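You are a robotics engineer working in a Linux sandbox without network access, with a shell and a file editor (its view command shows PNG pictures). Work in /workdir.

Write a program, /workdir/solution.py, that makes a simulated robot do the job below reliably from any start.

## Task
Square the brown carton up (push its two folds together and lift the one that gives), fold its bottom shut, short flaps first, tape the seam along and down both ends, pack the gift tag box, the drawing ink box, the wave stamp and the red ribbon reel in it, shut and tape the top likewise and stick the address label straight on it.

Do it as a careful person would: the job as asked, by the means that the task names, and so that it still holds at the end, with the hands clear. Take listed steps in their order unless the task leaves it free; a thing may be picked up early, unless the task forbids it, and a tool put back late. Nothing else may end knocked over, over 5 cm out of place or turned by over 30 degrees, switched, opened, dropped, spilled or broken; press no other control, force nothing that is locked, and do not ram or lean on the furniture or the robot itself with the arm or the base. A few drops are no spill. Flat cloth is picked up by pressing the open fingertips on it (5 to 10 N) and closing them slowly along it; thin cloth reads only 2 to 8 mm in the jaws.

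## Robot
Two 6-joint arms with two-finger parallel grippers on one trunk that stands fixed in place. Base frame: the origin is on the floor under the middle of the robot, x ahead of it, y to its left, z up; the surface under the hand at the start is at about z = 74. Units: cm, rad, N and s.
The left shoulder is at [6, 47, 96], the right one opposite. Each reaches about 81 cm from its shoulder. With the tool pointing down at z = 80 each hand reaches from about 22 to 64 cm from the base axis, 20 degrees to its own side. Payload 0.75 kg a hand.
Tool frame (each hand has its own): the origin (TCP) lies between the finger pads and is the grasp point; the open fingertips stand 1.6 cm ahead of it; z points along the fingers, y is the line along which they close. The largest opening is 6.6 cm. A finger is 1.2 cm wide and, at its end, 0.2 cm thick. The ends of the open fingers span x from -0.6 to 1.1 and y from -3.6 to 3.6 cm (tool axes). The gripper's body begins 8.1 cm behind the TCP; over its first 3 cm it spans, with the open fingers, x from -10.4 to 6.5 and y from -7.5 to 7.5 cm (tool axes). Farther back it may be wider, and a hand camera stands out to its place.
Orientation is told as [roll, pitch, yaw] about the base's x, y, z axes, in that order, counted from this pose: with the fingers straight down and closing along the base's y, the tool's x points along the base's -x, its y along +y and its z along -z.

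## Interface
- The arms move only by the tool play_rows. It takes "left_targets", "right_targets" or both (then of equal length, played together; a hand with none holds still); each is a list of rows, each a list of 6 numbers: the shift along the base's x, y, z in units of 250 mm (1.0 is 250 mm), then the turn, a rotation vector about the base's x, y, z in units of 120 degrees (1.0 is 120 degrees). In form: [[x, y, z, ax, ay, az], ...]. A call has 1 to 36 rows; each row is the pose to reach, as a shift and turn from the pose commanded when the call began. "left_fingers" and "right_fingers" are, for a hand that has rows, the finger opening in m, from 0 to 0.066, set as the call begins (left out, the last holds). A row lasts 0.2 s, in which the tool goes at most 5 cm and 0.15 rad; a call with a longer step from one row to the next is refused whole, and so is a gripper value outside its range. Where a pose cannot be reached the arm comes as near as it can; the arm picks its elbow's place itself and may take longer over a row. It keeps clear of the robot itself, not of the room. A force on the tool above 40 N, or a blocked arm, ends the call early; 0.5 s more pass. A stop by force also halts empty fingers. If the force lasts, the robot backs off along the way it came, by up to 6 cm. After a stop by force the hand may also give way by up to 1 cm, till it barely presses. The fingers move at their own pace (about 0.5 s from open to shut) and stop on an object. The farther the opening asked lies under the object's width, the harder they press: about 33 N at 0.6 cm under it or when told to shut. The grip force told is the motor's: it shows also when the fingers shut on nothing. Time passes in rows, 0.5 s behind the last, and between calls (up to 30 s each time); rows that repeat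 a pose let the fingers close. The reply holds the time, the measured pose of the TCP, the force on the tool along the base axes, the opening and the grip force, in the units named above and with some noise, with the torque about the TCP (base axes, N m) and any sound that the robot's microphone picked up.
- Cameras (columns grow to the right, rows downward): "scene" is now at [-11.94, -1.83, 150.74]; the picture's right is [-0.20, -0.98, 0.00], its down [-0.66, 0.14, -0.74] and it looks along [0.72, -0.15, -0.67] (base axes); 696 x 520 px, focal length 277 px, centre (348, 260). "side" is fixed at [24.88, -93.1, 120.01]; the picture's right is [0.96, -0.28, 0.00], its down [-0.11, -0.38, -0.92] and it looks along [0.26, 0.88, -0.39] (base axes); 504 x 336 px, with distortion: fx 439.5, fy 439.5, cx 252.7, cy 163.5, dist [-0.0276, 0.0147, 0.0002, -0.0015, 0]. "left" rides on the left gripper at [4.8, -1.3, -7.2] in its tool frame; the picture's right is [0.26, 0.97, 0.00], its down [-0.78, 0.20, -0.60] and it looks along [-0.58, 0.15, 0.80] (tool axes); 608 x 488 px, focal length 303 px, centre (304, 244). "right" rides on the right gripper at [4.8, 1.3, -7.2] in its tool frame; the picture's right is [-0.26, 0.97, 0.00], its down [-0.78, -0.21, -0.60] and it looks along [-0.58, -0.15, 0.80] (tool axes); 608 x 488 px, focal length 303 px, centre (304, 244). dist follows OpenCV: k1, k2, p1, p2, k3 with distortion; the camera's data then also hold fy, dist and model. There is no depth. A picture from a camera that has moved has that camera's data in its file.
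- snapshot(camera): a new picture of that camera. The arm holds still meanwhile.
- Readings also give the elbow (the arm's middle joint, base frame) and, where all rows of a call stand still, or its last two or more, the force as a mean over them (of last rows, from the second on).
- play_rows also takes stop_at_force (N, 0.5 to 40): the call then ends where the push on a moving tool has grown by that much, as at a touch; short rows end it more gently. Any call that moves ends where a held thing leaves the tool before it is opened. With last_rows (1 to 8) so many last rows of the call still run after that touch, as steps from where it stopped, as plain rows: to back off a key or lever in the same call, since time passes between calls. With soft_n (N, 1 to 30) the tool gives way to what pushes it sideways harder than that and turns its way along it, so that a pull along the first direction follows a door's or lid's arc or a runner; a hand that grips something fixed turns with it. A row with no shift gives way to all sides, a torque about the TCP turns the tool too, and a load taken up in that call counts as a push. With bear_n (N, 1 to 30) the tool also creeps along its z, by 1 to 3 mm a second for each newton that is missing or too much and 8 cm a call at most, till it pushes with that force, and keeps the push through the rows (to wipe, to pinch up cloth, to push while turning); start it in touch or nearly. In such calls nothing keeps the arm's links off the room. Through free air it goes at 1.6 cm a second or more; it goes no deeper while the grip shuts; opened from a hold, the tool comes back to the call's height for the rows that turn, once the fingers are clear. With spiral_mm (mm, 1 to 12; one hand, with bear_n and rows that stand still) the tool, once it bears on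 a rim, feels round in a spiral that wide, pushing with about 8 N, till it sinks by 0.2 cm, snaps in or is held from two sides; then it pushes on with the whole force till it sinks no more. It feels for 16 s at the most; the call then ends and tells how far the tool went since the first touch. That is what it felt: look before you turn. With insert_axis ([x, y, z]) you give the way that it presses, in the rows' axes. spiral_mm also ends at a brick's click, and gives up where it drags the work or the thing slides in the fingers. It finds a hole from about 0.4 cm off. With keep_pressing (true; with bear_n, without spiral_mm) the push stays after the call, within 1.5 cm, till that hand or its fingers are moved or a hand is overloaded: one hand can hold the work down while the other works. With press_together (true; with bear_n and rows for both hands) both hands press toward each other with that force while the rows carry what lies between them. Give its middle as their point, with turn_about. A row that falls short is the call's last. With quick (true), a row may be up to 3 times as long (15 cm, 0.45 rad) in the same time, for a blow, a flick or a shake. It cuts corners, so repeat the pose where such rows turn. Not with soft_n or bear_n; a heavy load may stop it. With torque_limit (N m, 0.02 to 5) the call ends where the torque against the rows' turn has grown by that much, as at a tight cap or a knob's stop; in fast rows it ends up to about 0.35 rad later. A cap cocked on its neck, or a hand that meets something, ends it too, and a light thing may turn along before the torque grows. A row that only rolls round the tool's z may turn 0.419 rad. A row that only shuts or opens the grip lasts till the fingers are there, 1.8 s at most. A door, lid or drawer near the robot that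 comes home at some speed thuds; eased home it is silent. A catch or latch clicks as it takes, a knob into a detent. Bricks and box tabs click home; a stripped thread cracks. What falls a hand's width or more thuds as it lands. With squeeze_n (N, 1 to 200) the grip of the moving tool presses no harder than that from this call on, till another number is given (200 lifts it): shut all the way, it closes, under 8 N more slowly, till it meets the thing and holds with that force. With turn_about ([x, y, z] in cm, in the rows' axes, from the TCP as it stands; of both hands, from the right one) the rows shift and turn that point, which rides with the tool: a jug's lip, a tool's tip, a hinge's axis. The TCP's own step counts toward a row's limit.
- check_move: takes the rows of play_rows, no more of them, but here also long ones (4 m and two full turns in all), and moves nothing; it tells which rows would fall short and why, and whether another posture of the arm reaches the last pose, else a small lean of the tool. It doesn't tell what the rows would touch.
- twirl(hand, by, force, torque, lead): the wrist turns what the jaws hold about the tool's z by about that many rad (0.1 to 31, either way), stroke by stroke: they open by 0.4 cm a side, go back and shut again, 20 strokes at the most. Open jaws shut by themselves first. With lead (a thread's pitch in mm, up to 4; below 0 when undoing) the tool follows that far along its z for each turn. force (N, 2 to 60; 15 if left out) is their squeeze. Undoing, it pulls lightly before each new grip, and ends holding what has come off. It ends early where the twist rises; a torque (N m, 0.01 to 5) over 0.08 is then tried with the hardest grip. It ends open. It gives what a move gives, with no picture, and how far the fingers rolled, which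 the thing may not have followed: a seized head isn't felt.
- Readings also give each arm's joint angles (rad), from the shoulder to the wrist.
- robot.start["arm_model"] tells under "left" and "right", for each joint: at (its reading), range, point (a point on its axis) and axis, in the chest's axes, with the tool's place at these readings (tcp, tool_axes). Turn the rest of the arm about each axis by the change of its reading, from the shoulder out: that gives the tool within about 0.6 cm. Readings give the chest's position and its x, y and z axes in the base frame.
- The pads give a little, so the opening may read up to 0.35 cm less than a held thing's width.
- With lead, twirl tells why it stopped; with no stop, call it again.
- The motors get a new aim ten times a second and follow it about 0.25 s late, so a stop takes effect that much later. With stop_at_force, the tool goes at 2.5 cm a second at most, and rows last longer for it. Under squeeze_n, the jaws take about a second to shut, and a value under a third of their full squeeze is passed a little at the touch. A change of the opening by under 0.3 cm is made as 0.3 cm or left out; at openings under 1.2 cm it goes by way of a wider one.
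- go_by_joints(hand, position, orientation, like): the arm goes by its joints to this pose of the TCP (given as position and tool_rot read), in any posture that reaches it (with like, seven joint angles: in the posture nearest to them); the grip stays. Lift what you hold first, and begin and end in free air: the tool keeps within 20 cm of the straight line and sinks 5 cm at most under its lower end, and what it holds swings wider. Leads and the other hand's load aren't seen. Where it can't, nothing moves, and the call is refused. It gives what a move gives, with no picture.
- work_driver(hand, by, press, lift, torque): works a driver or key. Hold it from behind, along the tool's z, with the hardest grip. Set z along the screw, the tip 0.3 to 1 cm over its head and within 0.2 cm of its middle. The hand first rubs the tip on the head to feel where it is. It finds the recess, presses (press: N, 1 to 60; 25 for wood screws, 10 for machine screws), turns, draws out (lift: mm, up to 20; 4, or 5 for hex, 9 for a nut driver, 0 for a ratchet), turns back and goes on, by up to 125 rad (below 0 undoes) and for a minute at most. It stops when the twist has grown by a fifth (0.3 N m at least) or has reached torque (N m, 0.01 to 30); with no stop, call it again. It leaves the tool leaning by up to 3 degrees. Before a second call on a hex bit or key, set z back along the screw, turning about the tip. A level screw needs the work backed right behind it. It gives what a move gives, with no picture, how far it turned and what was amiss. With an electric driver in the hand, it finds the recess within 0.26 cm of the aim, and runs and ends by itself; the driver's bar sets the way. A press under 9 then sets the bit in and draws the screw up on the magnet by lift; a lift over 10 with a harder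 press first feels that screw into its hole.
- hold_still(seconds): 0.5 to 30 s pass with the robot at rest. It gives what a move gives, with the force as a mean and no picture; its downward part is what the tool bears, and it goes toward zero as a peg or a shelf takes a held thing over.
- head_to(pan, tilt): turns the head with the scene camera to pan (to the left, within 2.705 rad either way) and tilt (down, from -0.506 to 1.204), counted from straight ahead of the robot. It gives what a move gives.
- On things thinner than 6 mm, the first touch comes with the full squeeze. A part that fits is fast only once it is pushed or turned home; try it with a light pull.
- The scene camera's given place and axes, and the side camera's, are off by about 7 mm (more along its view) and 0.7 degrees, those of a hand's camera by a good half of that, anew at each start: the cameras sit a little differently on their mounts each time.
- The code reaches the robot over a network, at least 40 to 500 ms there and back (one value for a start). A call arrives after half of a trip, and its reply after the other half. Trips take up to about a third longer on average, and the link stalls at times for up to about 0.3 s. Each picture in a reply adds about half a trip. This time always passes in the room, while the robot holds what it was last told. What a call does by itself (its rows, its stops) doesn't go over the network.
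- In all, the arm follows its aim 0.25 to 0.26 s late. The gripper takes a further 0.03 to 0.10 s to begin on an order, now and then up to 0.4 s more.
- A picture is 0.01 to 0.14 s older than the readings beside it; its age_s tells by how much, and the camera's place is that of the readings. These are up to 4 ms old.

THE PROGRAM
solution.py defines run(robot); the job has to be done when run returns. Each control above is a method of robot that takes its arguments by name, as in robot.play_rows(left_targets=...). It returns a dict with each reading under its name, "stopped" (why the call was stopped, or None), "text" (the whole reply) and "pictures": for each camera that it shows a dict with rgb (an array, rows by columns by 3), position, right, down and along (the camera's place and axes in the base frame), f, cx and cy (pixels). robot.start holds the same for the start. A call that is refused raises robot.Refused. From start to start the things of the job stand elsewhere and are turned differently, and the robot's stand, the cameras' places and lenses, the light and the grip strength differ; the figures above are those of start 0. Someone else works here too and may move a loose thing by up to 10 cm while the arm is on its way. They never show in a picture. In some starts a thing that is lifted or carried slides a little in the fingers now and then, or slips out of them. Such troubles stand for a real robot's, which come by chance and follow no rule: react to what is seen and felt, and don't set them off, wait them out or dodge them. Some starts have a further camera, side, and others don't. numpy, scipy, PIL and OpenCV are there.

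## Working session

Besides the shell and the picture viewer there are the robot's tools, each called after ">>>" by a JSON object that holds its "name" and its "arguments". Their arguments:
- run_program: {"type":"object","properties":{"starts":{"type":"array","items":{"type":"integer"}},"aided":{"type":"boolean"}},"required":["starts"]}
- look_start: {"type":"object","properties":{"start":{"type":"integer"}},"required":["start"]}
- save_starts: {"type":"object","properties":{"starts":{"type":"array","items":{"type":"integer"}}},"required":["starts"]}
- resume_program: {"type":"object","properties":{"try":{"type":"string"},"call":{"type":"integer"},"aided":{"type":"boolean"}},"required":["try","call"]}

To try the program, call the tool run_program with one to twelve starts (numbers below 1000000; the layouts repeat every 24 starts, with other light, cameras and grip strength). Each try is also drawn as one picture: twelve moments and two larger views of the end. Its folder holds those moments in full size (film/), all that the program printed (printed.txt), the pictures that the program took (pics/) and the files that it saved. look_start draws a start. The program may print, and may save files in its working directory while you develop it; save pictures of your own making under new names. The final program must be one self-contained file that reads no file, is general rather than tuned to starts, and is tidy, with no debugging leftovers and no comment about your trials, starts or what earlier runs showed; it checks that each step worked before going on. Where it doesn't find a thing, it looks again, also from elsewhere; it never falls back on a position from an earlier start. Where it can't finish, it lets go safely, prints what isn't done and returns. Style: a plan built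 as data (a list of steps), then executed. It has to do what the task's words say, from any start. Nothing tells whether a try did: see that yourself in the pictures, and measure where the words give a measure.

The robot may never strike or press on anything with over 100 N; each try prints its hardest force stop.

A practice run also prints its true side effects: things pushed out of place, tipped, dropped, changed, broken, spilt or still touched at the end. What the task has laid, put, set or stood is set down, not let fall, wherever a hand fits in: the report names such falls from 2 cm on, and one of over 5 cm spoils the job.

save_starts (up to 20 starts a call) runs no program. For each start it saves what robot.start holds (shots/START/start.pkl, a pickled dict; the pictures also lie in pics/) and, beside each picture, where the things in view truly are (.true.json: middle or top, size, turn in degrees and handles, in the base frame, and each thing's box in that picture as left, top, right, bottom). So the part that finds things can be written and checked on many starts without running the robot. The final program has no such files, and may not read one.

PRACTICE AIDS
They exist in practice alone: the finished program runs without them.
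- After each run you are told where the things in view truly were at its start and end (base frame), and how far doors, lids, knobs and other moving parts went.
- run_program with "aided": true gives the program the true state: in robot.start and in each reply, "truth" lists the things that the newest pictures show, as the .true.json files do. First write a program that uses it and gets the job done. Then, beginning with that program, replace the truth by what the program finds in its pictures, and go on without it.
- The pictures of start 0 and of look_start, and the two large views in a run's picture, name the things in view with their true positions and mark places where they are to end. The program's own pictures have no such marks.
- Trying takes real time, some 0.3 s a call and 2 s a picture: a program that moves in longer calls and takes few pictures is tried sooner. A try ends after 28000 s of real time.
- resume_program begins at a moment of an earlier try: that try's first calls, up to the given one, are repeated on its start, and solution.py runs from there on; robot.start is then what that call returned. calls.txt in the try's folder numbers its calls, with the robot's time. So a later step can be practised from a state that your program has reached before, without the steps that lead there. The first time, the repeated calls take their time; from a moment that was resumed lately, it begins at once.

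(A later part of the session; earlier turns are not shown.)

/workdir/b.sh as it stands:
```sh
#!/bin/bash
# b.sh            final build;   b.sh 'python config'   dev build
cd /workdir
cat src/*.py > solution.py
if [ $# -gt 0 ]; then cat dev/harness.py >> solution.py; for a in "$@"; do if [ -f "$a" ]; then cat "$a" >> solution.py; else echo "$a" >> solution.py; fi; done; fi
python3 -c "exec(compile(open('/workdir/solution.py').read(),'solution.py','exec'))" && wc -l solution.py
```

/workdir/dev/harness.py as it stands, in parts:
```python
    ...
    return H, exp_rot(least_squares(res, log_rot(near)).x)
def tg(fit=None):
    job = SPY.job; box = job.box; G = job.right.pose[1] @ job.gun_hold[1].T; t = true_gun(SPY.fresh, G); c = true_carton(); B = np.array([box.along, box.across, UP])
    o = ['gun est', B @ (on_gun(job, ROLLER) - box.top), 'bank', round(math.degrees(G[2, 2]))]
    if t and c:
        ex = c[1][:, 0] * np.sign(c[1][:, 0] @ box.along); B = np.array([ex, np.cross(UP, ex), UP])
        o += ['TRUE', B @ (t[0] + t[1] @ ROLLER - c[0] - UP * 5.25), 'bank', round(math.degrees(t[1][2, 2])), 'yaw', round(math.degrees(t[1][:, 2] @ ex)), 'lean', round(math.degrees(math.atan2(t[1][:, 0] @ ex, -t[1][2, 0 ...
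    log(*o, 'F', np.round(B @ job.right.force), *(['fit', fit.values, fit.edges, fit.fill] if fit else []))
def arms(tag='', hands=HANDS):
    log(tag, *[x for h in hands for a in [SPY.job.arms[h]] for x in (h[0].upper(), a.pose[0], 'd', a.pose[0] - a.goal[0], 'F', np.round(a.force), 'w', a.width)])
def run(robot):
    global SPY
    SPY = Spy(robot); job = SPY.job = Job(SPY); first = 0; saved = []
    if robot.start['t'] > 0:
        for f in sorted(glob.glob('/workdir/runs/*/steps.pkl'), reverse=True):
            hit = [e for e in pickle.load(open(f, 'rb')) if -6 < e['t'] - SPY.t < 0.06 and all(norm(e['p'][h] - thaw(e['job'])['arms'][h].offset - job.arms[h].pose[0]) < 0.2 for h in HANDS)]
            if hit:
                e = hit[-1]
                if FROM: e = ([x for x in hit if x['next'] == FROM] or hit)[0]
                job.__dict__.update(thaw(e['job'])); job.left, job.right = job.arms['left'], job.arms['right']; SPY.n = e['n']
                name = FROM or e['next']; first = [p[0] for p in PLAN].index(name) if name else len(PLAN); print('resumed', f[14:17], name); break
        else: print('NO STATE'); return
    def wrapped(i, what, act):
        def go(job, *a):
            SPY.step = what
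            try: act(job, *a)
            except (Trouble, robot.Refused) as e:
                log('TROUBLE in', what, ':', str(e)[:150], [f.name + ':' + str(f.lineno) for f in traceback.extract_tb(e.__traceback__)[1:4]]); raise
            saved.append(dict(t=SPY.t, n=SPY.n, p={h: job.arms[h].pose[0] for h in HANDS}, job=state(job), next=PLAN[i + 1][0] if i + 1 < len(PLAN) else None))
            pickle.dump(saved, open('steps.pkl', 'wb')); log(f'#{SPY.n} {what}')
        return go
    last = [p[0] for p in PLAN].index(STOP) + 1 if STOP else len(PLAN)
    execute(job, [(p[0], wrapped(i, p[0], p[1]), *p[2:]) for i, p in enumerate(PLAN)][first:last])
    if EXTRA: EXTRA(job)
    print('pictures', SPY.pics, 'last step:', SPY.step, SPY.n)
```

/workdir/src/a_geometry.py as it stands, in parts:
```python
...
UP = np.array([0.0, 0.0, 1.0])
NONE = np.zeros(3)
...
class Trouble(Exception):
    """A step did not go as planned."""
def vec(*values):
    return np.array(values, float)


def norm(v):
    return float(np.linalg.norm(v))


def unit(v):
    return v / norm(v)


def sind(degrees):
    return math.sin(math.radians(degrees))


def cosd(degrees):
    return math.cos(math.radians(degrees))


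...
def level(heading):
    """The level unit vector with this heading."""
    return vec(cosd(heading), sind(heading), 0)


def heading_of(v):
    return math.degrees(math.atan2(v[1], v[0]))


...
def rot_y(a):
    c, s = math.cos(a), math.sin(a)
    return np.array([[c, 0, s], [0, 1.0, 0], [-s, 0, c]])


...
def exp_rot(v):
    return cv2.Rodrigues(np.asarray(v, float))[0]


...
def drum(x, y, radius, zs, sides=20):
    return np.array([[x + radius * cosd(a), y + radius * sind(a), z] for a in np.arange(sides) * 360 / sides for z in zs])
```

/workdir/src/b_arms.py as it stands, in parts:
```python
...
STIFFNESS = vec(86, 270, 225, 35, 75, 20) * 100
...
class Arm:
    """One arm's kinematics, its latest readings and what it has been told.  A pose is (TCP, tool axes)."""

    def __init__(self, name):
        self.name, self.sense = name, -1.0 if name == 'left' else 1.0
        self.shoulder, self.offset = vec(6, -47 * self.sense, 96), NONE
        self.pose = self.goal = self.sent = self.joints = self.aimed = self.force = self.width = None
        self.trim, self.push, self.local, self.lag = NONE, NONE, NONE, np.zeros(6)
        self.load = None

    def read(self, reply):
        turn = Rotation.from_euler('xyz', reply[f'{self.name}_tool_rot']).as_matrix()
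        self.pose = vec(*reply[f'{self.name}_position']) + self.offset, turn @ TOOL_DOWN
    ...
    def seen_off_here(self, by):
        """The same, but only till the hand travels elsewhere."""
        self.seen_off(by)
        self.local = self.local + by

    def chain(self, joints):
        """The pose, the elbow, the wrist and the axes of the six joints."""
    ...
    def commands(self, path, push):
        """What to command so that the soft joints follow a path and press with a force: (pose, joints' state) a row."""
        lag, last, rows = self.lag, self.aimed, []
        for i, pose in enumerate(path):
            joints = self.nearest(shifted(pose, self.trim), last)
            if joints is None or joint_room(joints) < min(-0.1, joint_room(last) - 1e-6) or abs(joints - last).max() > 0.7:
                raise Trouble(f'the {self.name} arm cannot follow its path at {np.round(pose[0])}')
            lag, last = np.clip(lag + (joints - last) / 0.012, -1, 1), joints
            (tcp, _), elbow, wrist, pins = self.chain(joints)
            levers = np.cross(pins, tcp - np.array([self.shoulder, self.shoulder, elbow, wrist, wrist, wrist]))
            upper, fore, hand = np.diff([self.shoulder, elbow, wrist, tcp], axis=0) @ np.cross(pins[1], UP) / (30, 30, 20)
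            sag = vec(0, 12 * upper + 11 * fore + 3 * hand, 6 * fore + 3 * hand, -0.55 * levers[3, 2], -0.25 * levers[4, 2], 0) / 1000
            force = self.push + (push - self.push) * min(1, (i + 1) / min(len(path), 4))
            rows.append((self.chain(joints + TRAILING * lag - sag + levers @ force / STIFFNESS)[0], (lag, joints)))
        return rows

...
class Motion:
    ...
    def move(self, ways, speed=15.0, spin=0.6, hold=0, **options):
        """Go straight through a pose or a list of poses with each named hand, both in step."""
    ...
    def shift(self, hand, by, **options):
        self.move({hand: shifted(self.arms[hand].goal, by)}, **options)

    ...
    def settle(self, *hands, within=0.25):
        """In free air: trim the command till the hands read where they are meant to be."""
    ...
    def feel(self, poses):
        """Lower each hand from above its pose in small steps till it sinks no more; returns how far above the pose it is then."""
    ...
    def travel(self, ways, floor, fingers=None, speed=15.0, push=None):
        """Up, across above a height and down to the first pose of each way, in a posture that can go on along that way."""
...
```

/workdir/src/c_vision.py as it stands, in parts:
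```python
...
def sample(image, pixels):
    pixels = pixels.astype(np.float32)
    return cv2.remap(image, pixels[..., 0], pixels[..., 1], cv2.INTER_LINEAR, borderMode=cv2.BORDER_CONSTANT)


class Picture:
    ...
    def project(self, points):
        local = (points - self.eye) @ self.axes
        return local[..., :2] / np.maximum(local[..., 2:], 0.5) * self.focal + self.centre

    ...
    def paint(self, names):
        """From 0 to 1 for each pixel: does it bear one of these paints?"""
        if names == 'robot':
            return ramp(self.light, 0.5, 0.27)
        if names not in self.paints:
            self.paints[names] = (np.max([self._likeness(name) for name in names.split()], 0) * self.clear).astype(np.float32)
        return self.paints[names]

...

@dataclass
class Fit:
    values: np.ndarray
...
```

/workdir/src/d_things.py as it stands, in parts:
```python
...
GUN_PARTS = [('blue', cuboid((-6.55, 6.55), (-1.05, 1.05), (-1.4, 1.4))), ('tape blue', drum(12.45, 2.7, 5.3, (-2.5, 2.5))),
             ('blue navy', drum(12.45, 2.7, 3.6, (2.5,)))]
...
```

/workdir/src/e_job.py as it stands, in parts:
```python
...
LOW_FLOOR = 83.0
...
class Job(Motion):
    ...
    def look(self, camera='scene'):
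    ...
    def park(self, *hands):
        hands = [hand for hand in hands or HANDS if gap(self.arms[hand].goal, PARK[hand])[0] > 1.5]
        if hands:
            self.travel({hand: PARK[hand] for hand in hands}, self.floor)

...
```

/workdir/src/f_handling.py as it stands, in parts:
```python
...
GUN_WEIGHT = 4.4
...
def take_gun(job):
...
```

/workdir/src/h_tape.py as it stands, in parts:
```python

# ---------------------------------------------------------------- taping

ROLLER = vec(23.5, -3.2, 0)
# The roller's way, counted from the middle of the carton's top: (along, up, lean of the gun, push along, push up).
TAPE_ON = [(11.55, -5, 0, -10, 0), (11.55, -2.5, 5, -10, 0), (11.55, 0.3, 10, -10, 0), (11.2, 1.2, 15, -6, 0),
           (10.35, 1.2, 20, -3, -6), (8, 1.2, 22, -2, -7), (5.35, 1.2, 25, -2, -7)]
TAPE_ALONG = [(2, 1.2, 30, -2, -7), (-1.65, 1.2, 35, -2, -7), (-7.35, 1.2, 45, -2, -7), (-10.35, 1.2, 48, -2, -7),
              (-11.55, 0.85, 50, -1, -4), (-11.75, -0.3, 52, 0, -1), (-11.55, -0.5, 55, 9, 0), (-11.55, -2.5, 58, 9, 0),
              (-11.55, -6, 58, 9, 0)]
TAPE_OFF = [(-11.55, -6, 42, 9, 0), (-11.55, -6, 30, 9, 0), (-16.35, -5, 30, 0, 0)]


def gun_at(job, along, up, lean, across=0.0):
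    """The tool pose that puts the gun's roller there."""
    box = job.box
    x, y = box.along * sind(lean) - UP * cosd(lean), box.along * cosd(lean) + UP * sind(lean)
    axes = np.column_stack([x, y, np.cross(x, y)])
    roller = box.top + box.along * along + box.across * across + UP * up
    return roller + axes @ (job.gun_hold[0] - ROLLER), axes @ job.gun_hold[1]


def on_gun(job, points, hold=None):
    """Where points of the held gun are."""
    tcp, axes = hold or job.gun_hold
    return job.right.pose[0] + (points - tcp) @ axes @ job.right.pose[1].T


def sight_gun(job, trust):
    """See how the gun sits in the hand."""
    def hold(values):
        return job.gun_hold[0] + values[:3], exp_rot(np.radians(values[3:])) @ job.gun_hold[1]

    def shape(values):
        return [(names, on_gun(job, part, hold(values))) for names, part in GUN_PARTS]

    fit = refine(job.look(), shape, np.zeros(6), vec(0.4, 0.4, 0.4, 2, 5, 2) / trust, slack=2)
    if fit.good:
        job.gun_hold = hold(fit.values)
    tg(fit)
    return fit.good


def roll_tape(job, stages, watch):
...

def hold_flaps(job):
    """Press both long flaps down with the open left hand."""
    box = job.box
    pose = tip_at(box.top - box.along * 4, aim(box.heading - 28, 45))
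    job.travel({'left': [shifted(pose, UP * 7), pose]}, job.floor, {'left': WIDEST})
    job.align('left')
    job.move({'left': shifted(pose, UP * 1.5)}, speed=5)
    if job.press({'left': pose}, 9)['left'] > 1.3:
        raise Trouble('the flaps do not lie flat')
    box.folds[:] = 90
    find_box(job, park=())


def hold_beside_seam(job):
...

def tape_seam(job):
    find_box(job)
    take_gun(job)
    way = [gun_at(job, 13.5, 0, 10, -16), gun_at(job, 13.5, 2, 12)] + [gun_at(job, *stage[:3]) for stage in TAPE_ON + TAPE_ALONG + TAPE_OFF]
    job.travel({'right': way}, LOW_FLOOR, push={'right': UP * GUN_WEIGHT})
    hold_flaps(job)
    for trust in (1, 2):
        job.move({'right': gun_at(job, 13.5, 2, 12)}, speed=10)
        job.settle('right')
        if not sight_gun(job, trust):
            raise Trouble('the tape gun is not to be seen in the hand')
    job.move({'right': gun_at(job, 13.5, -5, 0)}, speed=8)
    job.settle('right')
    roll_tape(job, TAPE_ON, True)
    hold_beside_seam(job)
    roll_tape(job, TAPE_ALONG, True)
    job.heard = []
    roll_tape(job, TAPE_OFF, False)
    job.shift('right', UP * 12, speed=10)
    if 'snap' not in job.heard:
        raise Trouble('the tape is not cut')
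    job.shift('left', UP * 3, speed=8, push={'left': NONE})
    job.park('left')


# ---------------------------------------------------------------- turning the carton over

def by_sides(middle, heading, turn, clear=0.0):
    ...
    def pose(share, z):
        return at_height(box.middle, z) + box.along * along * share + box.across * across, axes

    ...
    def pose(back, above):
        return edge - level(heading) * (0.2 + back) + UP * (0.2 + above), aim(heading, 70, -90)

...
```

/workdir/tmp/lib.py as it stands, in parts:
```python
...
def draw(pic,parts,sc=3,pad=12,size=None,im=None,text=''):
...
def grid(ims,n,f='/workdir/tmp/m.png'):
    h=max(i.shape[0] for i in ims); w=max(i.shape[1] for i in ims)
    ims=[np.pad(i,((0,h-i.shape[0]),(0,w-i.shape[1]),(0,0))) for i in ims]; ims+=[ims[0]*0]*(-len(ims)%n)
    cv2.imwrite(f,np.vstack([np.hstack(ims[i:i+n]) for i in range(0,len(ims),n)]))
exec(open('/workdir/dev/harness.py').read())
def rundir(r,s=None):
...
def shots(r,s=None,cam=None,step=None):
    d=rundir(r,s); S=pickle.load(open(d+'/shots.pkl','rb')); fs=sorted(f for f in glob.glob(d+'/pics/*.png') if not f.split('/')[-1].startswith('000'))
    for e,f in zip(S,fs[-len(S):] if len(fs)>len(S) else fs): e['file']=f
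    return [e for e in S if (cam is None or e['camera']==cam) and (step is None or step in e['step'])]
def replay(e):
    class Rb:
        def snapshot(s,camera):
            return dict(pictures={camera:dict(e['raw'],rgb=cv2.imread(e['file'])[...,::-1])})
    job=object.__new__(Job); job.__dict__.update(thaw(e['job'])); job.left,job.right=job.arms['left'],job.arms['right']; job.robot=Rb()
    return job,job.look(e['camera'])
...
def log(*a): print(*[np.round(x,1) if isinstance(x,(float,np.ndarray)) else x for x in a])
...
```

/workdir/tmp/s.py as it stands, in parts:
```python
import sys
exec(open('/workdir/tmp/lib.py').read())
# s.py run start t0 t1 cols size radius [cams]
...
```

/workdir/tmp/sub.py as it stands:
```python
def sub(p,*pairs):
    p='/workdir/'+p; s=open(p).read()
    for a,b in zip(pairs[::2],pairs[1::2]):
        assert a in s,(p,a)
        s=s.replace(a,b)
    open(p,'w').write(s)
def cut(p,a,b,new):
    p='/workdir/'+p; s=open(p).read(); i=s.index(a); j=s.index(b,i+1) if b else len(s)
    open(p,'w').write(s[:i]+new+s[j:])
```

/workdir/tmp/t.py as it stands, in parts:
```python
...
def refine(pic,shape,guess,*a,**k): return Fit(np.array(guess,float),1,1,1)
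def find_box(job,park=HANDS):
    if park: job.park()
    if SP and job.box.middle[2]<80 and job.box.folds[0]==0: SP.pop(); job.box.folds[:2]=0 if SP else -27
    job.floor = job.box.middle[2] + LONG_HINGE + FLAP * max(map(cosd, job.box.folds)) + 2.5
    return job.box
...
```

View /workdir/tmp/m.png

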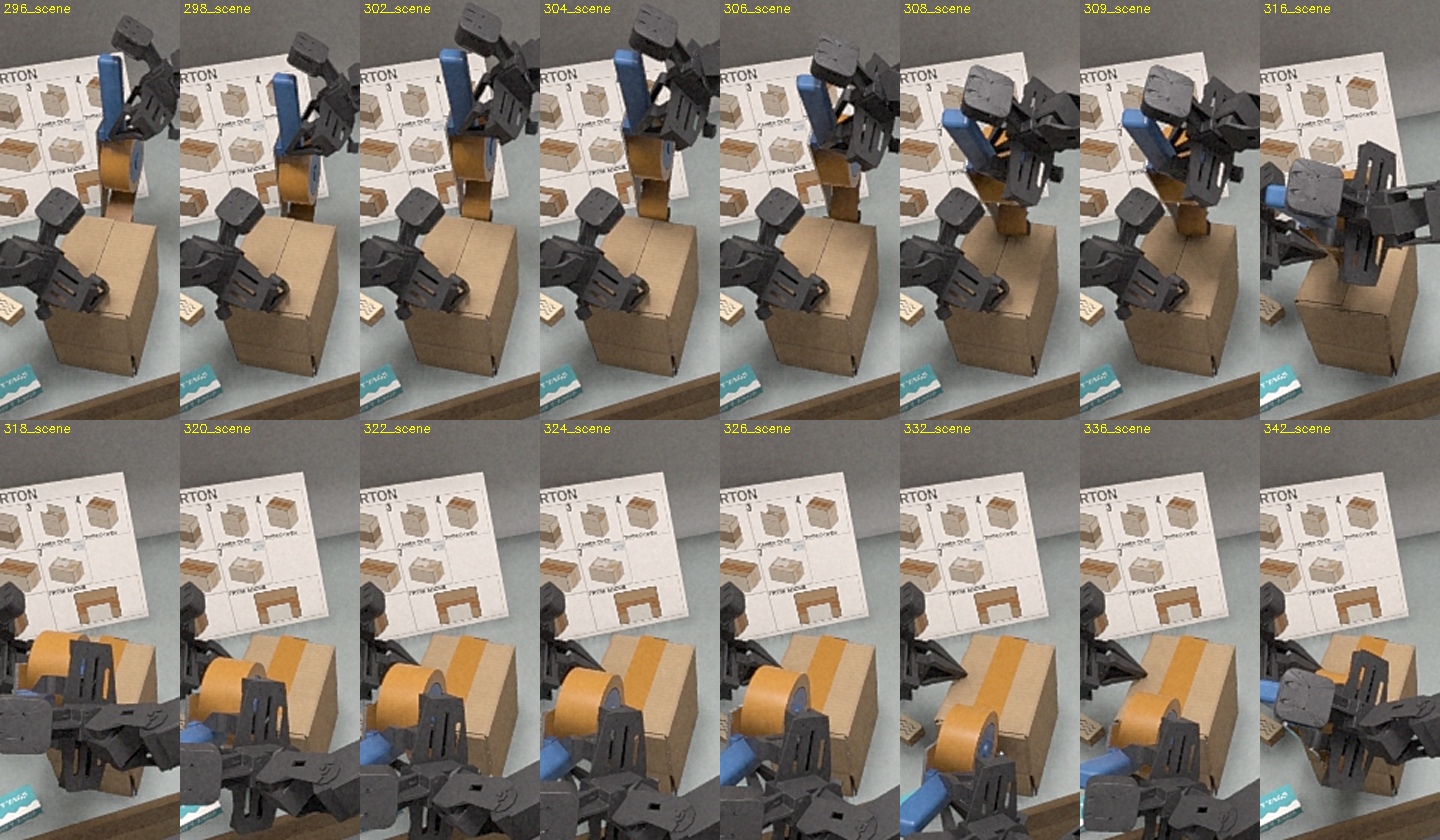

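```bash
cd /workdir && cat > tmp/e.py <<'EOF'
exec(open('/workdir/tmp/sub.py').read())
sub('src/b_arms.py',
"""        self.load = None

    def read""","""        self.load, self.bearing = None, NONE

    def read""",
"""            (tcp, _), elbow, wrist, pins = self.chain(joints)
            levers = np.cross(pins, tcp - np.array([self.shoulder, self.shoulder, elbow, wrist, wrist, wrist]))
""","""            (tcp, axes), elbow, wrist, pins = self.chain(joints)
            levers = np.cross(pins, tcp - np.array([self.shoulder, self.shoulder, elbow, wrist, wrist, wrist]))
            yielding = (levers + np.cross(pins, axes @ self.bearing)) / STIFFNESS[:, None]
""",
"sag + levers @ force / STIFFNESS)","sag + yielding @ force)",
'''"""One arm's kinematics, its latest readings and what it has been told.  A pose is (TCP, tool axes)."""''',
'''"""One arm's kinematics, its latest readings and what it has been told.

    A pose is (TCP, tool axes).  load: the corners of what is held; bearing: where pushes act; both in the tool's axes.
    """''')
cut('src/h_tape.py',"ROLLER = vec","def hold_flaps",'''ROLLER = vec(23.5, -3.2, 0)
HELD_GUN = [GUN_PARTS[0], ('tape', drum(12.45, 2.7, 5.3, (-2.4, 2.4))), ('', drum(12.45, 2.7, 5.6, (2.4,))),
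            ('tape', drum(*ROLLER[:2], 1.2, (-2.4, 2.4)))]
# The roller's way, counted from the middle of the carton's top: (along, up, lean of the gun, push along, push up).
TAPE_ON = [(12.5, -5.8, 0, -4, 0), (11.55, -5.8, 0, -6, 0), (11.55, -5.8, 0, -8, 0), (11.55, -3.5, 4, -8, 0), (11.55, -1, 8, -7, 0),
           (11.4, 2.2, 12, 0, 0), (9, 2.2, 17, 0, 0), (8.5, 1.2, 18, 0, -5), (7, 1.2, 21, 0, -7), (5, 1.2, 24, 0, -7)]
TAPE_ALONG = [(2, 1.2, 30, 0, -7), (-1.5, 1.2, 36, 0, -7), (-5, 1.2, 42, 0, -7), (-8, 1.2, 46, 0, -7), (-10.5, 1.2, 49, 0, 0),
              (-13.2, 0.9, 52, 0, 0), (-13, -1.2, 55, 0, 0), (-11.9, -2.6, 57, 4, 0), (-11.55, -3.2, 58, 7, 0), (-11.55, -4.6, 58, 8, 0),
              (-11.55, -6, 58, 8, 0)]
TAPE_OFF = [(-11.55, -6, 44, 8, 0), (-11.55, -6, 30, 8, 0), (-16.35, -5, 30, 0, 0)]


def roller_at(box, along, up):
    return box.top + box.along * along + UP * up


def gun_at(job, along, up, lean, across=0.0):
    """The tool pose that puts the gun's roller there."""
    box = job.box
    x, y = box.along * sind(lean) - UP * cosd(lean), box.along * cosd(lean) + UP * sind(lean)
    axes = np.column_stack([x, y, np.cross(x, y)])
    return roller_at(box, along, up) + box.across * across + axes @ (job.gun_hold[0] - ROLLER), axes @ job.gun_hold[1]


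def on_gun(job, points, turn=NONE):
    """Where points of the held gun are, if it has turned by so many degrees in the fingers."""
    tcp, axes = job.gun_hold
    return job.right.pose[0] + (points - tcp) @ exp_rot(np.radians(turn)) @ axes @ job.right.pose[1].T


def sight_gun(job, spread):
    """See where the hand is (along, across, up) and how the gun has turned in it."""
    frame = np.array([job.box.along, job.box.across, UP])

    def shape(values):
        return [(names, on_gun(job, part, values[3:]) + values[:3] @ frame) for names, part in HELD_GUN]

    fit = refine(job.look(), shape, np.zeros(6), spread, slack=1 + spread[1])
    seen = fit.edges > 0.4 and fit.fill > 0.4 and fit.shown > 0.3
    if seen:
        job.right.seen_off_here(fit.values[:3] @ frame)
        job.gun_hold = job.gun_hold[0], exp_rot(np.radians(fit.values[3:])) @ job.gun_hold[1]
    tg(fit)
    return seen


def roll_tape(job, stages):
    """Lead the roller along its way: in the middle by sight, and against the carton by feel."""
    box, arm = job.box, job.right
    for along, up, lean, push_along, push_up in stages:
        push = box.along * push_along + UP * push_up
        job.move({'right': gun_at(job, along, up, lean)}, speed=3.5, spin=0.3, hold=1, push={'right': push + UP * GUN_WEIGHT})
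        log('stage', along, up, lean, 'w', arm.width)
        if lean < 50 and along > -11:
            sight_gun(job, (0, 0.3, 0, 0.7, 1.5, 0))
        else: job.look(); tg()
        off = on_gun(job, ROLLER) - roller_at(box, along, up)
        arm.trim = arm.trim - box.across * 0.6 * np.clip(off @ box.across, -1, 1)
        if norm(push):
            arm.seen_off_here(-unit(push) * 0.7 * np.clip(off @ unit(push), -2, 2))


''')
cut('src/h_tape.py',"def tape_seam","# ------",'''def tape_seam(job):
    arm = job.right
    find_box(job)
    take_gun(job)
    way = [gun_at(job, 15, 0, 10, -16), gun_at(job, 15, 2, 12)] + [gun_at(job, *stage[:3]) for stage in TAPE_ON + TAPE_ALONG + TAPE_OFF]
    job.travel({'right': way}, LOW_FLOOR, push={'right': UP * GUN_WEIGHT})
    hold_flaps(job)
    for spread in ((1.5, 1.5, 0.5, 3, 5, 2), (0.5, 0.5, 0.2, 1.5, 2, 1)):
        job.move({'right': gun_at(job, 15, 2, 12)}, speed=10)
        job.settle('right')
        if not sight_gun(job, spread):
            raise Trouble('the tape gun is not to be seen in the hand')
    arm.bearing = (ROLLER - job.gun_hold[0]) @ job.gun_hold[1]
    roll_tape(job, [(15, -3, 4, 0, 0), (14.5, -5.8, 0, 0, 0)] + TAPE_ON)
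    hold_beside_seam(job)
    roll_tape(job, TAPE_ALONG)
    job.heard = []
    roll_tape(job, TAPE_OFF)
    arm.bearing = NONE
    job.shift('right', UP * 12, speed=10)
    if 'snap' not in job.heard:
        raise Trouble('the tape is not cut')
    job.shift('left', UP * 3, speed=8, push={'left': NONE})
    job.park('left')


''')
sub('dev/harness.py',"job.left, job.right = job.arms['left'], job.arms['right']; SPY.n = e['n']","job.left, job.right = job.arms['left'], job.arms['right']; SPY.n = e['n']\n                for a in job.arms.values():\n                    for k, v in Arm(a.name).__dict__.items(): a.__dict__.setdefault(k, v)")
EOF
python3 tmp/e.py; cat > tmp/g1.py <<'EOF'
exec(open('/workdir/tmp/lib.py').read())
e=[e for e in shots(73,16,'scene') if round(e['t'])==698][0]
job,pic=replay(e)
def tg(fit): 
    global F; F=fit; print(fit)
sight_gun(job,(1.5,1.5,.5,3,5,2))
B=np.array([job.box.along,job.box.across,UP]); print(B@(on_gun(job,ROLLER)-job.box.top))
parts=[(n,on_gun(job,p)) for n,p in HELD_GUN]
grid([draw(pic,parts,sc=6),draw(pic,parts,sc=6,im=pic.paint('tape')),draw(pic,parts,sc=6,im=pic.paint('blue'))],3)
EOF
python3 tmp/g1.py
```

```text
Fit(values=array([-0.91,  0.1 , -0.1 ,  0.4 , -0.15,  0.67]), edges=np.float64(0.47333333333333333), fill=0.5347393751144409, shown=0.6410256410256411)
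[12.    0.54  2.08]
```

View /workdir/tmp/m.png

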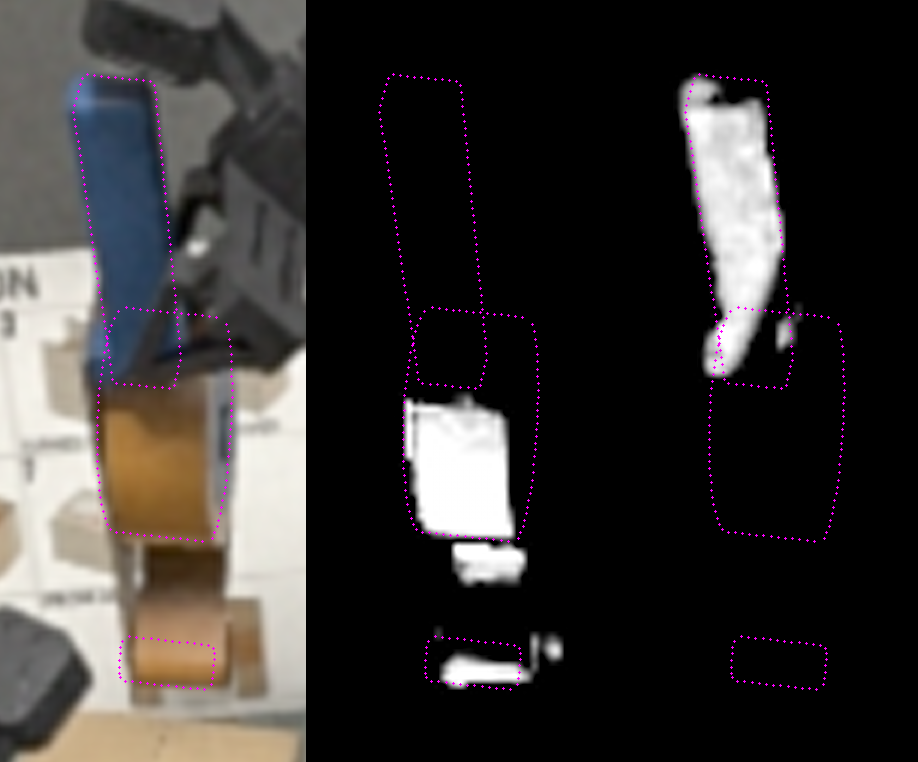

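```bash
cd /workdir && cat > tmp/e.py <<'EOF'
exec(open('/workdir/tmp/sub.py').read())
cut('src/h_tape.py',"HELD_GUN = ","# The roller's way","ROLL, TAPE_WIDTH = vec(12.45, 2.7, 0), 4.8\n")
cut('src/h_tape.py',"def on_gun","def roll_tape",'''def gun_axes(job):
    return job.right.pose[1] @ job.gun_hold[1].T


def on_gun(job, points):
    """Where points of the held gun are."""
    return job.right.pose[0] + (points - job.gun_hold[0]) @ gun_axes(job).T


def sight_gun(job, shift_spread, bank_spread):
    """See how far the hand is off to the side and how far the gun has turned in it; returns how many of its parts were seen."""
    picture, axes = job.look(), gun_axes(job)
    view = (picture.eye - on_gun(job, ROLL)) @ axes
    facing = [level(heading_of(view) + turn) for turn in range(-60, 61, 15)]
    parts = [('tape', TAPE_WIDTH, [ROLL + way * 5.3 for way in facing])]
    if abs(view[0]) < 1.8 * abs(view[1]):
        parts += [('tape', TAPE_WIDTH, [ROLLER + way * 1.2 for way in facing]),
                  ('blue', 2.8 + 2.1 * abs(view[2] / view[1]), [vec(x, 0, 0) for x in np.arange(-4.5, 2)])]
    rows = []
    for paint, width, points in parts:
        seen = [(point[0], offset) for point in points
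                if (offset := band_offset(picture, paint, on_gun(job, point), axes[:, 2], width)) is not None]
        if seen:
            x, offset = np.median(seen, 0)
            rows.append((1, math.radians(x - job.gun_hold[0][0]), offset))
            log('    part', paint, x, len(seen), offset)
    table = np.array(rows + [(0.3 / shift_spread, 0, 0), (0, 0.3 / bank_spread, 0)])
    shift, bank = np.linalg.lstsq(table[:, :2], table[:, 2], rcond=None)[0]
    job.right.seen_off_here(axes[:, 2] * shift)
    job.gun_hold = job.gun_hold[0], rot_y(math.radians(bank)) @ job.gun_hold[1]
    tg(shift, bank)
    return len(rows)


''')
sub('src/h_tape.py',"""        if lean < 50 and along > -11:
            sight_gun(job, (0, 0.3, 0, 0.7, 1.5, 0))
        else: job.look(); tg()
""","""        sight_gun(job, 0.3, 1.5)
""","for spread in ((1.5, 1.5, 0.5, 3, 5, 2), (0.5, 0.5, 0.2, 1.5, 2, 1)):","for spread in ((1.5, 5), (0.5, 2)):","if not sight_gun(job, spread):","if sight_gun(job, *spread) < 2:")
sub('src/c_vision.py',"@dataclass\nclass Fit",'''def band_offset(picture, paint, point, across, width):
    """How far across from a point the middle of a painted band lies; None unless it is seen in its full width."""
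    steps = np.arange(-width / 2 - 4, width / 2 + 4, 0.1)
    like = sample(picture.paint(paint), picture.project(point + steps[:, None] * across)[None])[0]
    for first, last in steps[np.flatnonzero(np.diff(np.r_[0, like[1:-1] > 0.5, 0]))].reshape(-1, 2):
        if abs(last - first - width) < 0.8:
            return (first + last) / 2 + 0.05
    return None


@dataclass
class Fit''')
sub('dev/harness.py',"def tg(fit=None):","def tg(*fit):","*(['fit', fit.values, fit.edges, fit.fill] if fit else []))","*fit)")
EOF
python3 tmp/e.py; cat > tmp/g1.py <<'EOF'
exec(open('/workdir/tmp/lib.py').read())
e=[e for e in shots(73,16,'scene') if round(e['t'])==698][0]
job,pic=replay(e)
def tg(*fit): print(fit)
B=np.array([job.box.along,job.box.across,UP]); print(B@(on_gun(job,ROLLER)-job.box.top))
sight_gun(job,1.5,5);print(B@(on_gun(job,ROLLER)-job.box.top))
sight_gun(job,1.5,5);print(B@(on_gun(job,ROLLER)-job.box.top))
EOF
python3 tmp/g1.py
```

```text
[13.14  0.42  2.18]
    part tape 11.2 5 -0.1
    part tape 23.7 2 0.6
    part blue -1.5 7 -0.4
(np.float64(-0.179404673920621), np.float64(2.072704081356778))
[13.14 -0.08  2.18]
    part tape 11.2 5 -0.2
    part tape 23.7 2 -0.0
    part blue -2.0 6 0.0
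(np.float64(-0.041533037912553784), np.float64(-0.09926399536567385))
[13.14 -0.01  2.18]
```

```bash
cd /workdir && python3 tmp/t.py | tail -3; ./b.sh "STOP='tape the bottom'"
```

```text
2146 solution.py
Traceback (most recent call last):
  File "/workdir/tmp/t.py", line 30, in <module>
    p[1](job,*p[2:])
    ~~~~^^^^^^^^^^^^
  File "/workdir/src/h_tape.py", line 108, in tape_seam
    if sight_gun(job, *spread) < 2:
       ~~~~~~~~~^^^^^^^^^^^^^^
TypeError: sight_gun() takes 2 positional arguments but 3 were given
```

>>> {"name": "resume_program", "arguments": {"try": "runs/073_start16", "call": 497, "aided": true}}

```text
start 16: the program ran to its end; ended at 771 s after 103 calls; force stops 0; side effects: tape gun is still touched; picture: runs/074_start16/film.png
truly, at the start (base frame, cm): brown carton middle [44.0, -8.9, 74.2], turned -96.0 degrees; gift tag box middle [31.6, 12.9, 75.5], turned 161.0 degrees; brown carton inside top [39.6, -8.4, 81.3], turned -96.0 degrees; drawing ink box middle [32.4, 22.5, 76.7], turned 101.0 degrees; wave stamp middle [42.7, 10.4, 75.3], turned 177.0 degrees; red ribbon reel middle [43.6, 17.3, 75.2], turned -77.0 degrees; address label middle [53.5, 11.9, 81.5], turned -104.0 degrees; brown carton left bottom flap middle [36.1, -5.0, 74.8], turned to 0.0 degrees (shut 90.0, open 0.0); brown carton front bottom flap middle [35.4, -7.9, 74.2], turned to 0.0 degrees (shut 90.0, open 0.0); brown carton back bottom flap middle [33.9, -21.8, 75.1], turned to 0.0 degrees (shut 90.0, open 0.0); brown carton left wall middle [44.3, -5.9, 74.8], turned to 2.0 degrees (shut 90.0, open 0.0); brown carton back wall middle [42.5, -22.8, 75.1], turned to 178.0 degrees (shut 90.0, open 0.0); brown carton left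 top flap middle [52.5, -6.8, 74.8], turned to 0.0 degrees (shut 90.0, open 0.0); brown carton front top flap middle [52.6, -9.8, 74.2], turned to 0.0 degrees (shut 90.0, open 0.0); brown carton back top flap middle [51.1, -23.7, 75.1], turned to 0.0 degrees (shut 90.0, open 0.0); label feeder middle [56.1, 11.3, 77.7], turned -104.0 degrees
truly, at the end (base frame, cm): brown carton middle [46.2, -18.2, 86.1], turned -15.0 degrees; gift tag box middle [42.4, -76.4, 75.5], turned -40.0 degrees; drawing ink box middle [30.0, -76.6, 76.7], turned -51.0 degrees; wave stamp middle [41.9, -87.7, 75.3], turned -49.0 degrees; red ribbon reel middle [29.9, -88.5, 75.2], turned 162.0 degrees; address label middle [53.5, 11.9, 81.5], turned -104.0 degrees; blue tape gun middle [29.7, -3.1, 112.7], turned -16.0 degrees; brown carton left bottom flap middle [42.0, -9.8, 90.8], turned to 89.7 degrees (shut 90.0, open 0.0); brown carton left wall middle [38.6, -8.7, 86.1], turned to 87.3 degrees (shut 90.0, open 0.0); brown carton back bottom flap middle [49.7, -8.0, 91.2], turned to 90.0 degrees (shut 90.0, open 0.0); brown carton front bottom flap middle [47.1, -14.8, 91.4], turned to 87.6 degrees (shut 90.0, open 0.0); label feeder middle [56.1, 11.3, 77.7], turned -104.0 degrees; brown carton back wall middle [50.6, -4.6, 86.1], turned to 92.7 degrees (shut 90.0, open 0.0); brown carton right bottom flap middle [54.8, -13.0, 90.8], turned to 89.7 degrees (shut 90.0, open 0.0); brown carton left top flap middle [38.6, -8.7, 77.9], turned to 0.0 degrees (shut 90.0, open 0.0); brown carton back top flap middle [50.6, -4.6, 77.5], turned to 0.0 degrees (shut 90.0, open 0.0)
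truly, parts that move: brown carton left bottom flap turns from 90 (shut) to 0 (open) degrees: 0 at the start, 0 to 153.5 on the way, 89.7 at the end; brown carton front bottom flap turns from 90 (shut) to 0 (open) degrees: 0 at the start, -2.6 to 87.7 on the way, 87.6 at the end; brown carton back bottom flap turns from 90 (shut) to 0 (open) degrees: 0 at the start, -1.3 to 90.3 on the way, 90 at the end; brown carton left wall turns from 90 (shut) to 0 (open) degrees: 2 at the start, 2 to 90.4 on the way, 87.3 at the end; brown carton back wall turns from 90 (shut) to 0 (open) degrees: 178 at the start, 89.6 to 178 on the way, 92.7 at the end; brown carton left top flap turns from 90 (shut) to 0 (open) degrees: 0 at the start, 0 to 0 on the way, 0 at the end; brown carton front top flap turns from 90 (shut) to 0 (open) degrees: 0 at the start, -1.9 to 1.6 on the way, 0.3 at the end; brown carton back top flap turns from 90 (shut) to 0 (open) degrees: 0 at the start, 0 to 4.7 on the way, 0 at the end
resumed 073 tape the bottom
pictures 32 last step: tape the bottom 600
```

```bash
cd /workdir; cat $(ls -d runs/* | tail -1)/log.txt
```

```text
652 box [42.6 -9.2 -25.1 1.4 50.6 50.4 82.2 88.] 0.9 0.9 1.0
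652 TRUE c [44.1 -9.2 86.1] ex -24.4 ez [-0.0, 0.0, -1.0] th 88 bb51 fb47 lb88
660 gun [35.2 -63. 0.] [34.9 -63.5 -1.8] ([[35.4, -62.9, 76.9]], 0.0)
681 fingers left [0.2 0.3 0.] 84 76 91
681 align left [0.2 0.3 0.]
692 felt left 0.9 0.92
693 box [42.6 -9.3 -25.1 1.1 94.6 89.4 89.9 90.] 0.9 0.9 0.7
693 TRUE c [44.1 -9.2 86.1] ex -24.8 ez [0.0, 0.0, -1.0] th 88 bb90 fb88 lb90 rb90
698 part tape 11.9 4 -0.1
698 part tape 23.9 1 0.4
698 part blue -1.5 7 -0.4
698 gun est [14.5 0. 2.1] bank 0 TRUE [12.4 -0.8 2.6] bank 0 yaw 5 lean 9 F [4. 5. -4.] -0.2 1.9
702 part tape 11.9 4 -0.1
702 part blue -1.5 7 0.1
702 gun est [14.8 0.7 2.1] bank -2 TRUE [12.6 0. 2.7] bank -3 yaw 1 lean 9 F [2. 4. -1.] -0.0 -0.4
705 stage 15 -3 4 w 2.2
705 part tape 12.4 4 -0.1
705 part blue -1.5 7 0.1
705 gun est [14.6 0.7 -2.7] bank -2 TRUE [12.6 0.1 -1.9] bank -3 yaw 1 lean 2 F [-7. -5. -6.] 0.0 -0.4
707 stage 14.5 -5.8 0 w 2.2
707 part tape 12.7 4 0.0
707 part blue -1.5 7 0.2
707 gun est [14. 0.1 -5.6] bank -2 TRUE [11.9 -0.2 -4.6] bank -3 yaw -1 lean -3 F [-3. -3. -5.] 0.1 -0.2
708 stage 12.5 -5.8 0 w 2.2
708 part tape 12.6 4 -0.0
708 part blue -1.5 7 0.0
708 gun est [13. -0.4 -6.2] bank -2 TRUE [11.6 -1.4 -5.4] bank -2 yaw 3 lean -1 F [9. 4. -5.] 0.0 -0.0
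710 stage 11.6 -5.8 0 w 2.2
710 part tape 11.9 5 0.4
710 part blue -1.5 7 -0.2
710 gun est [11.7 -0.4 -6.] bank -1 TRUE [11.5 -1.3 -5.5] bank -1 yaw 3 lean 2 F [12. 5. -4.] 0.1 1.0
711 stage 11.6 -5.8 0 w 2.4
711 part tape 11.3 4 0.6
711 part blue -1.5 7 -0.7
711 gun est [10.6 -0. -5.7] bank 0 TRUE [11.6 -1.2 -5.2] bank 1 yaw 7 lean 4 F [10. 3. -3.] -0.0 2.2
713 stage 11.6 -3.5 4 w 2.4
713 part tape 12.4 4 0.3
713 part blue -1.5 7 -0.7
713 gun est [11.1 0.1 -4.] bank 0 TRUE [11.6 -0.7 -3.5] bank 0 yaw 6 lean 9 F [13. 6. -5.] -0.1 1.7
715 stage 11.6 -1 8 w 2.4
715 part tape 11.4 5 0.0
715 part blue -1.5 7 -0.4
715 gun est [11.4 0.2 -1.5] bank -1 TRUE [11.8 -0.2 -1.] bank -1 yaw 5 lean 14 F [12. 6. -3.] -0.1 0.8
717 stage 11.4 2.2 12 w 2.2
717 part tape 11.8 4 -0.3
717 part blue -1.5 7 0.0
717 gun est [10.9 0.8 1.6] bank -2 TRUE [8.9 0.4 1.9] bank -3 yaw 2 lean 10 F [2. 4. -5.] -0.1 -0.6
719 stage 9 2.2 17 w 2.2
719 part tape 11.2 4 -0.1
719 part tape 22.9 6 0.1
719 part blue -1.5 7 -0.0
719 gun est [8.9 -0.1 2.] bank -1 TRUE [7.1 -0.7 2.1] bank -2 yaw 2 lean 16 F [5. 7. -1.] -0.0 0.2
720 stage 8.5 1.2 18 w 2.2
720 part tape 11.7 3 -0.1
720 part tape 22.9 6 0.2
720 part blue -1.5 5 0.0
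720 gun est [8.7 -0.4 1.5] bank -1 TRUE [6.7 -0.9 1.6] bank -2 yaw 3 lean 18 F [3. 4. 4.] 0.0 0.4
722 stage 7 1.2 21 w 2.2
722 part tape 11.3 3 -0.0
722 part tape 22.6 8 0.3
722 part blue -2.5 3 0.0
722 gun est [7.6 -0.4 1.3] bank -1 TRUE [5.6 -0.8 1.5] bank -2 yaw 2 lean 21 F [3. 5. 6.] 0.1 0.5
724 stage 5 1.2 24 w 2.2
724 part tape 10.9 3 0.1
724 gun est [5.6 -0.2 1.3] bank -1 TRUE [4. -0.7 1.5] bank -1 yaw 3 lean 25 F [2. 3. 6.] 0.1 0.2
735 felt left 0.9 -0.65
738 stage 2 1.2 30 w 2.2
738 part tape 10.9 2 0.3
738 gun est [2.4 -0. 1.3] bank 0 TRUE [1.3 -0.6 1.4] bank -1 yaw 2 lean 31 F [1. 4. 5.] 0.1 0.4
741 stage -1.5 1.2 36 w 2.2
741 gun est [-1.7 0.2 1.] bank -1 TRUE [-2. -0.5 1.5] bank -1 yaw 1 lean 37 F [0. 0. 2.] 0.0 0.0
743 stage -5 1.2 42 w 2.2
743 part tape 9.0 2 0.4
743 gun est [-4.9 -0.3 0.9] bank 1 TRUE [-4.9 -0.8 1.5] bank 0 yaw 1 lean 44 F [1. 0. 4.] 0.2 0.3
746 stage -8 1.2 46 w 2.2
746 part tape 9.0 3 0.0
746 gun est [-7.6 0.1 1.] bank 1 TRUE [-7.6 -0.3 1.5] bank 0 yaw 2 lean 49 F [2. -4. 1.] 0.0 0.0
748 stage -10.5 1.2 49 w 2.2
748 part tape 9.3 3 -0.2
748 gun est [-10.5 0.9 1.7] bank -1 TRUE [-10.4 0.1 2.] bank -1 yaw 2 lean 51 F [3. -4. -4.] -0.1 -0.2
750 stage -13.2 0.9 52 w 2.2
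750 part tape 8.5 4 -0.3
750 gun est [-13. 0.3 1.5] bank -1 TRUE [-12.7 -0.4 2.] bank -1 yaw 2 lean 55 F [3. -4. -4.] -0.1 -0.2
752 stage -13 -1.2 55 w 2.2
752 part tape 8.8 4 0.2
752 gun est [-12.9 -0. -0.6] bank -1 TRUE [-12.8 -0.6 -0.] bank -1 yaw 1 lean 58 F [0. 0. -2.] 0.1 0.2
753 stage -11.9 -2.6 57 w 2.2
753 part tape 8.9 4 0.2
753 gun est [-11.6 -0.1 -2.] bank -1 TRUE [-11.7 -0.5 -1.7] bank -2 yaw 1 lean 58 F [-3. -0. -3.] 0.1 0.2
755 stage -11.6 -3.2 58 w 2.2
755 part tape 9.0 4 0.1
755 gun est [-10.5 -0.3 -2.4] bank -1 TRUE [-11.5 0.2 -2.] bank -1 yaw -3 lean 60 F [-4. 1. -2.] 0.1 0.1
756 stage -11.6 -4.6 58 w 2.2
756 part tape 8.3 5 -0.0
756 gun est [-10.5 -0.1 -3.7] bank -1 TRUE [-11.5 0.9 -3.2] bank -1 yaw -4 lean 60 F [-6. 0. -2.] -0.0 -0.0
758 stage -11.6 -6 58 w 2.2
758 part tape 8.0 4 0.1
758 gun est [-10.1 -0.2 -5.] bank -1 TRUE [-11.6 1.3 -4.7] bank -1 yaw -5 lean 60 F [-6. 1. -1.] 0.1 0.1
760 stage -11.6 -6 44 w 2.2
760 part tape 10.5 1 -0.1
760 gun est [-10.6 0.2 -5.5] bank -1 TRUE [-11.5 1.8 -5.6] bank -2 yaw -4 lean 43 F [-6. 5. -7.] -0.0 -0.1
763 heard snap
763 stage -11.6 -6 30 w 2.2
763 gun est [-9.4 -0.3 -5.3] bank 0 TRUE [-12.1 2. -5.6] bank -2 yaw -7 lean 31 F [-6. 1. -4.] 0.0 0.0
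765 stage -16.4 -5 30 w 2.2
765 gun est [-16.3 0.5 -4.2] bank -2 TRUE [-17.5 3.7 -4.5] bank -3 yaw -6 lean 27 F [1. -4. -5.] 0.0 0.0
771 #600 tape the bottom
```

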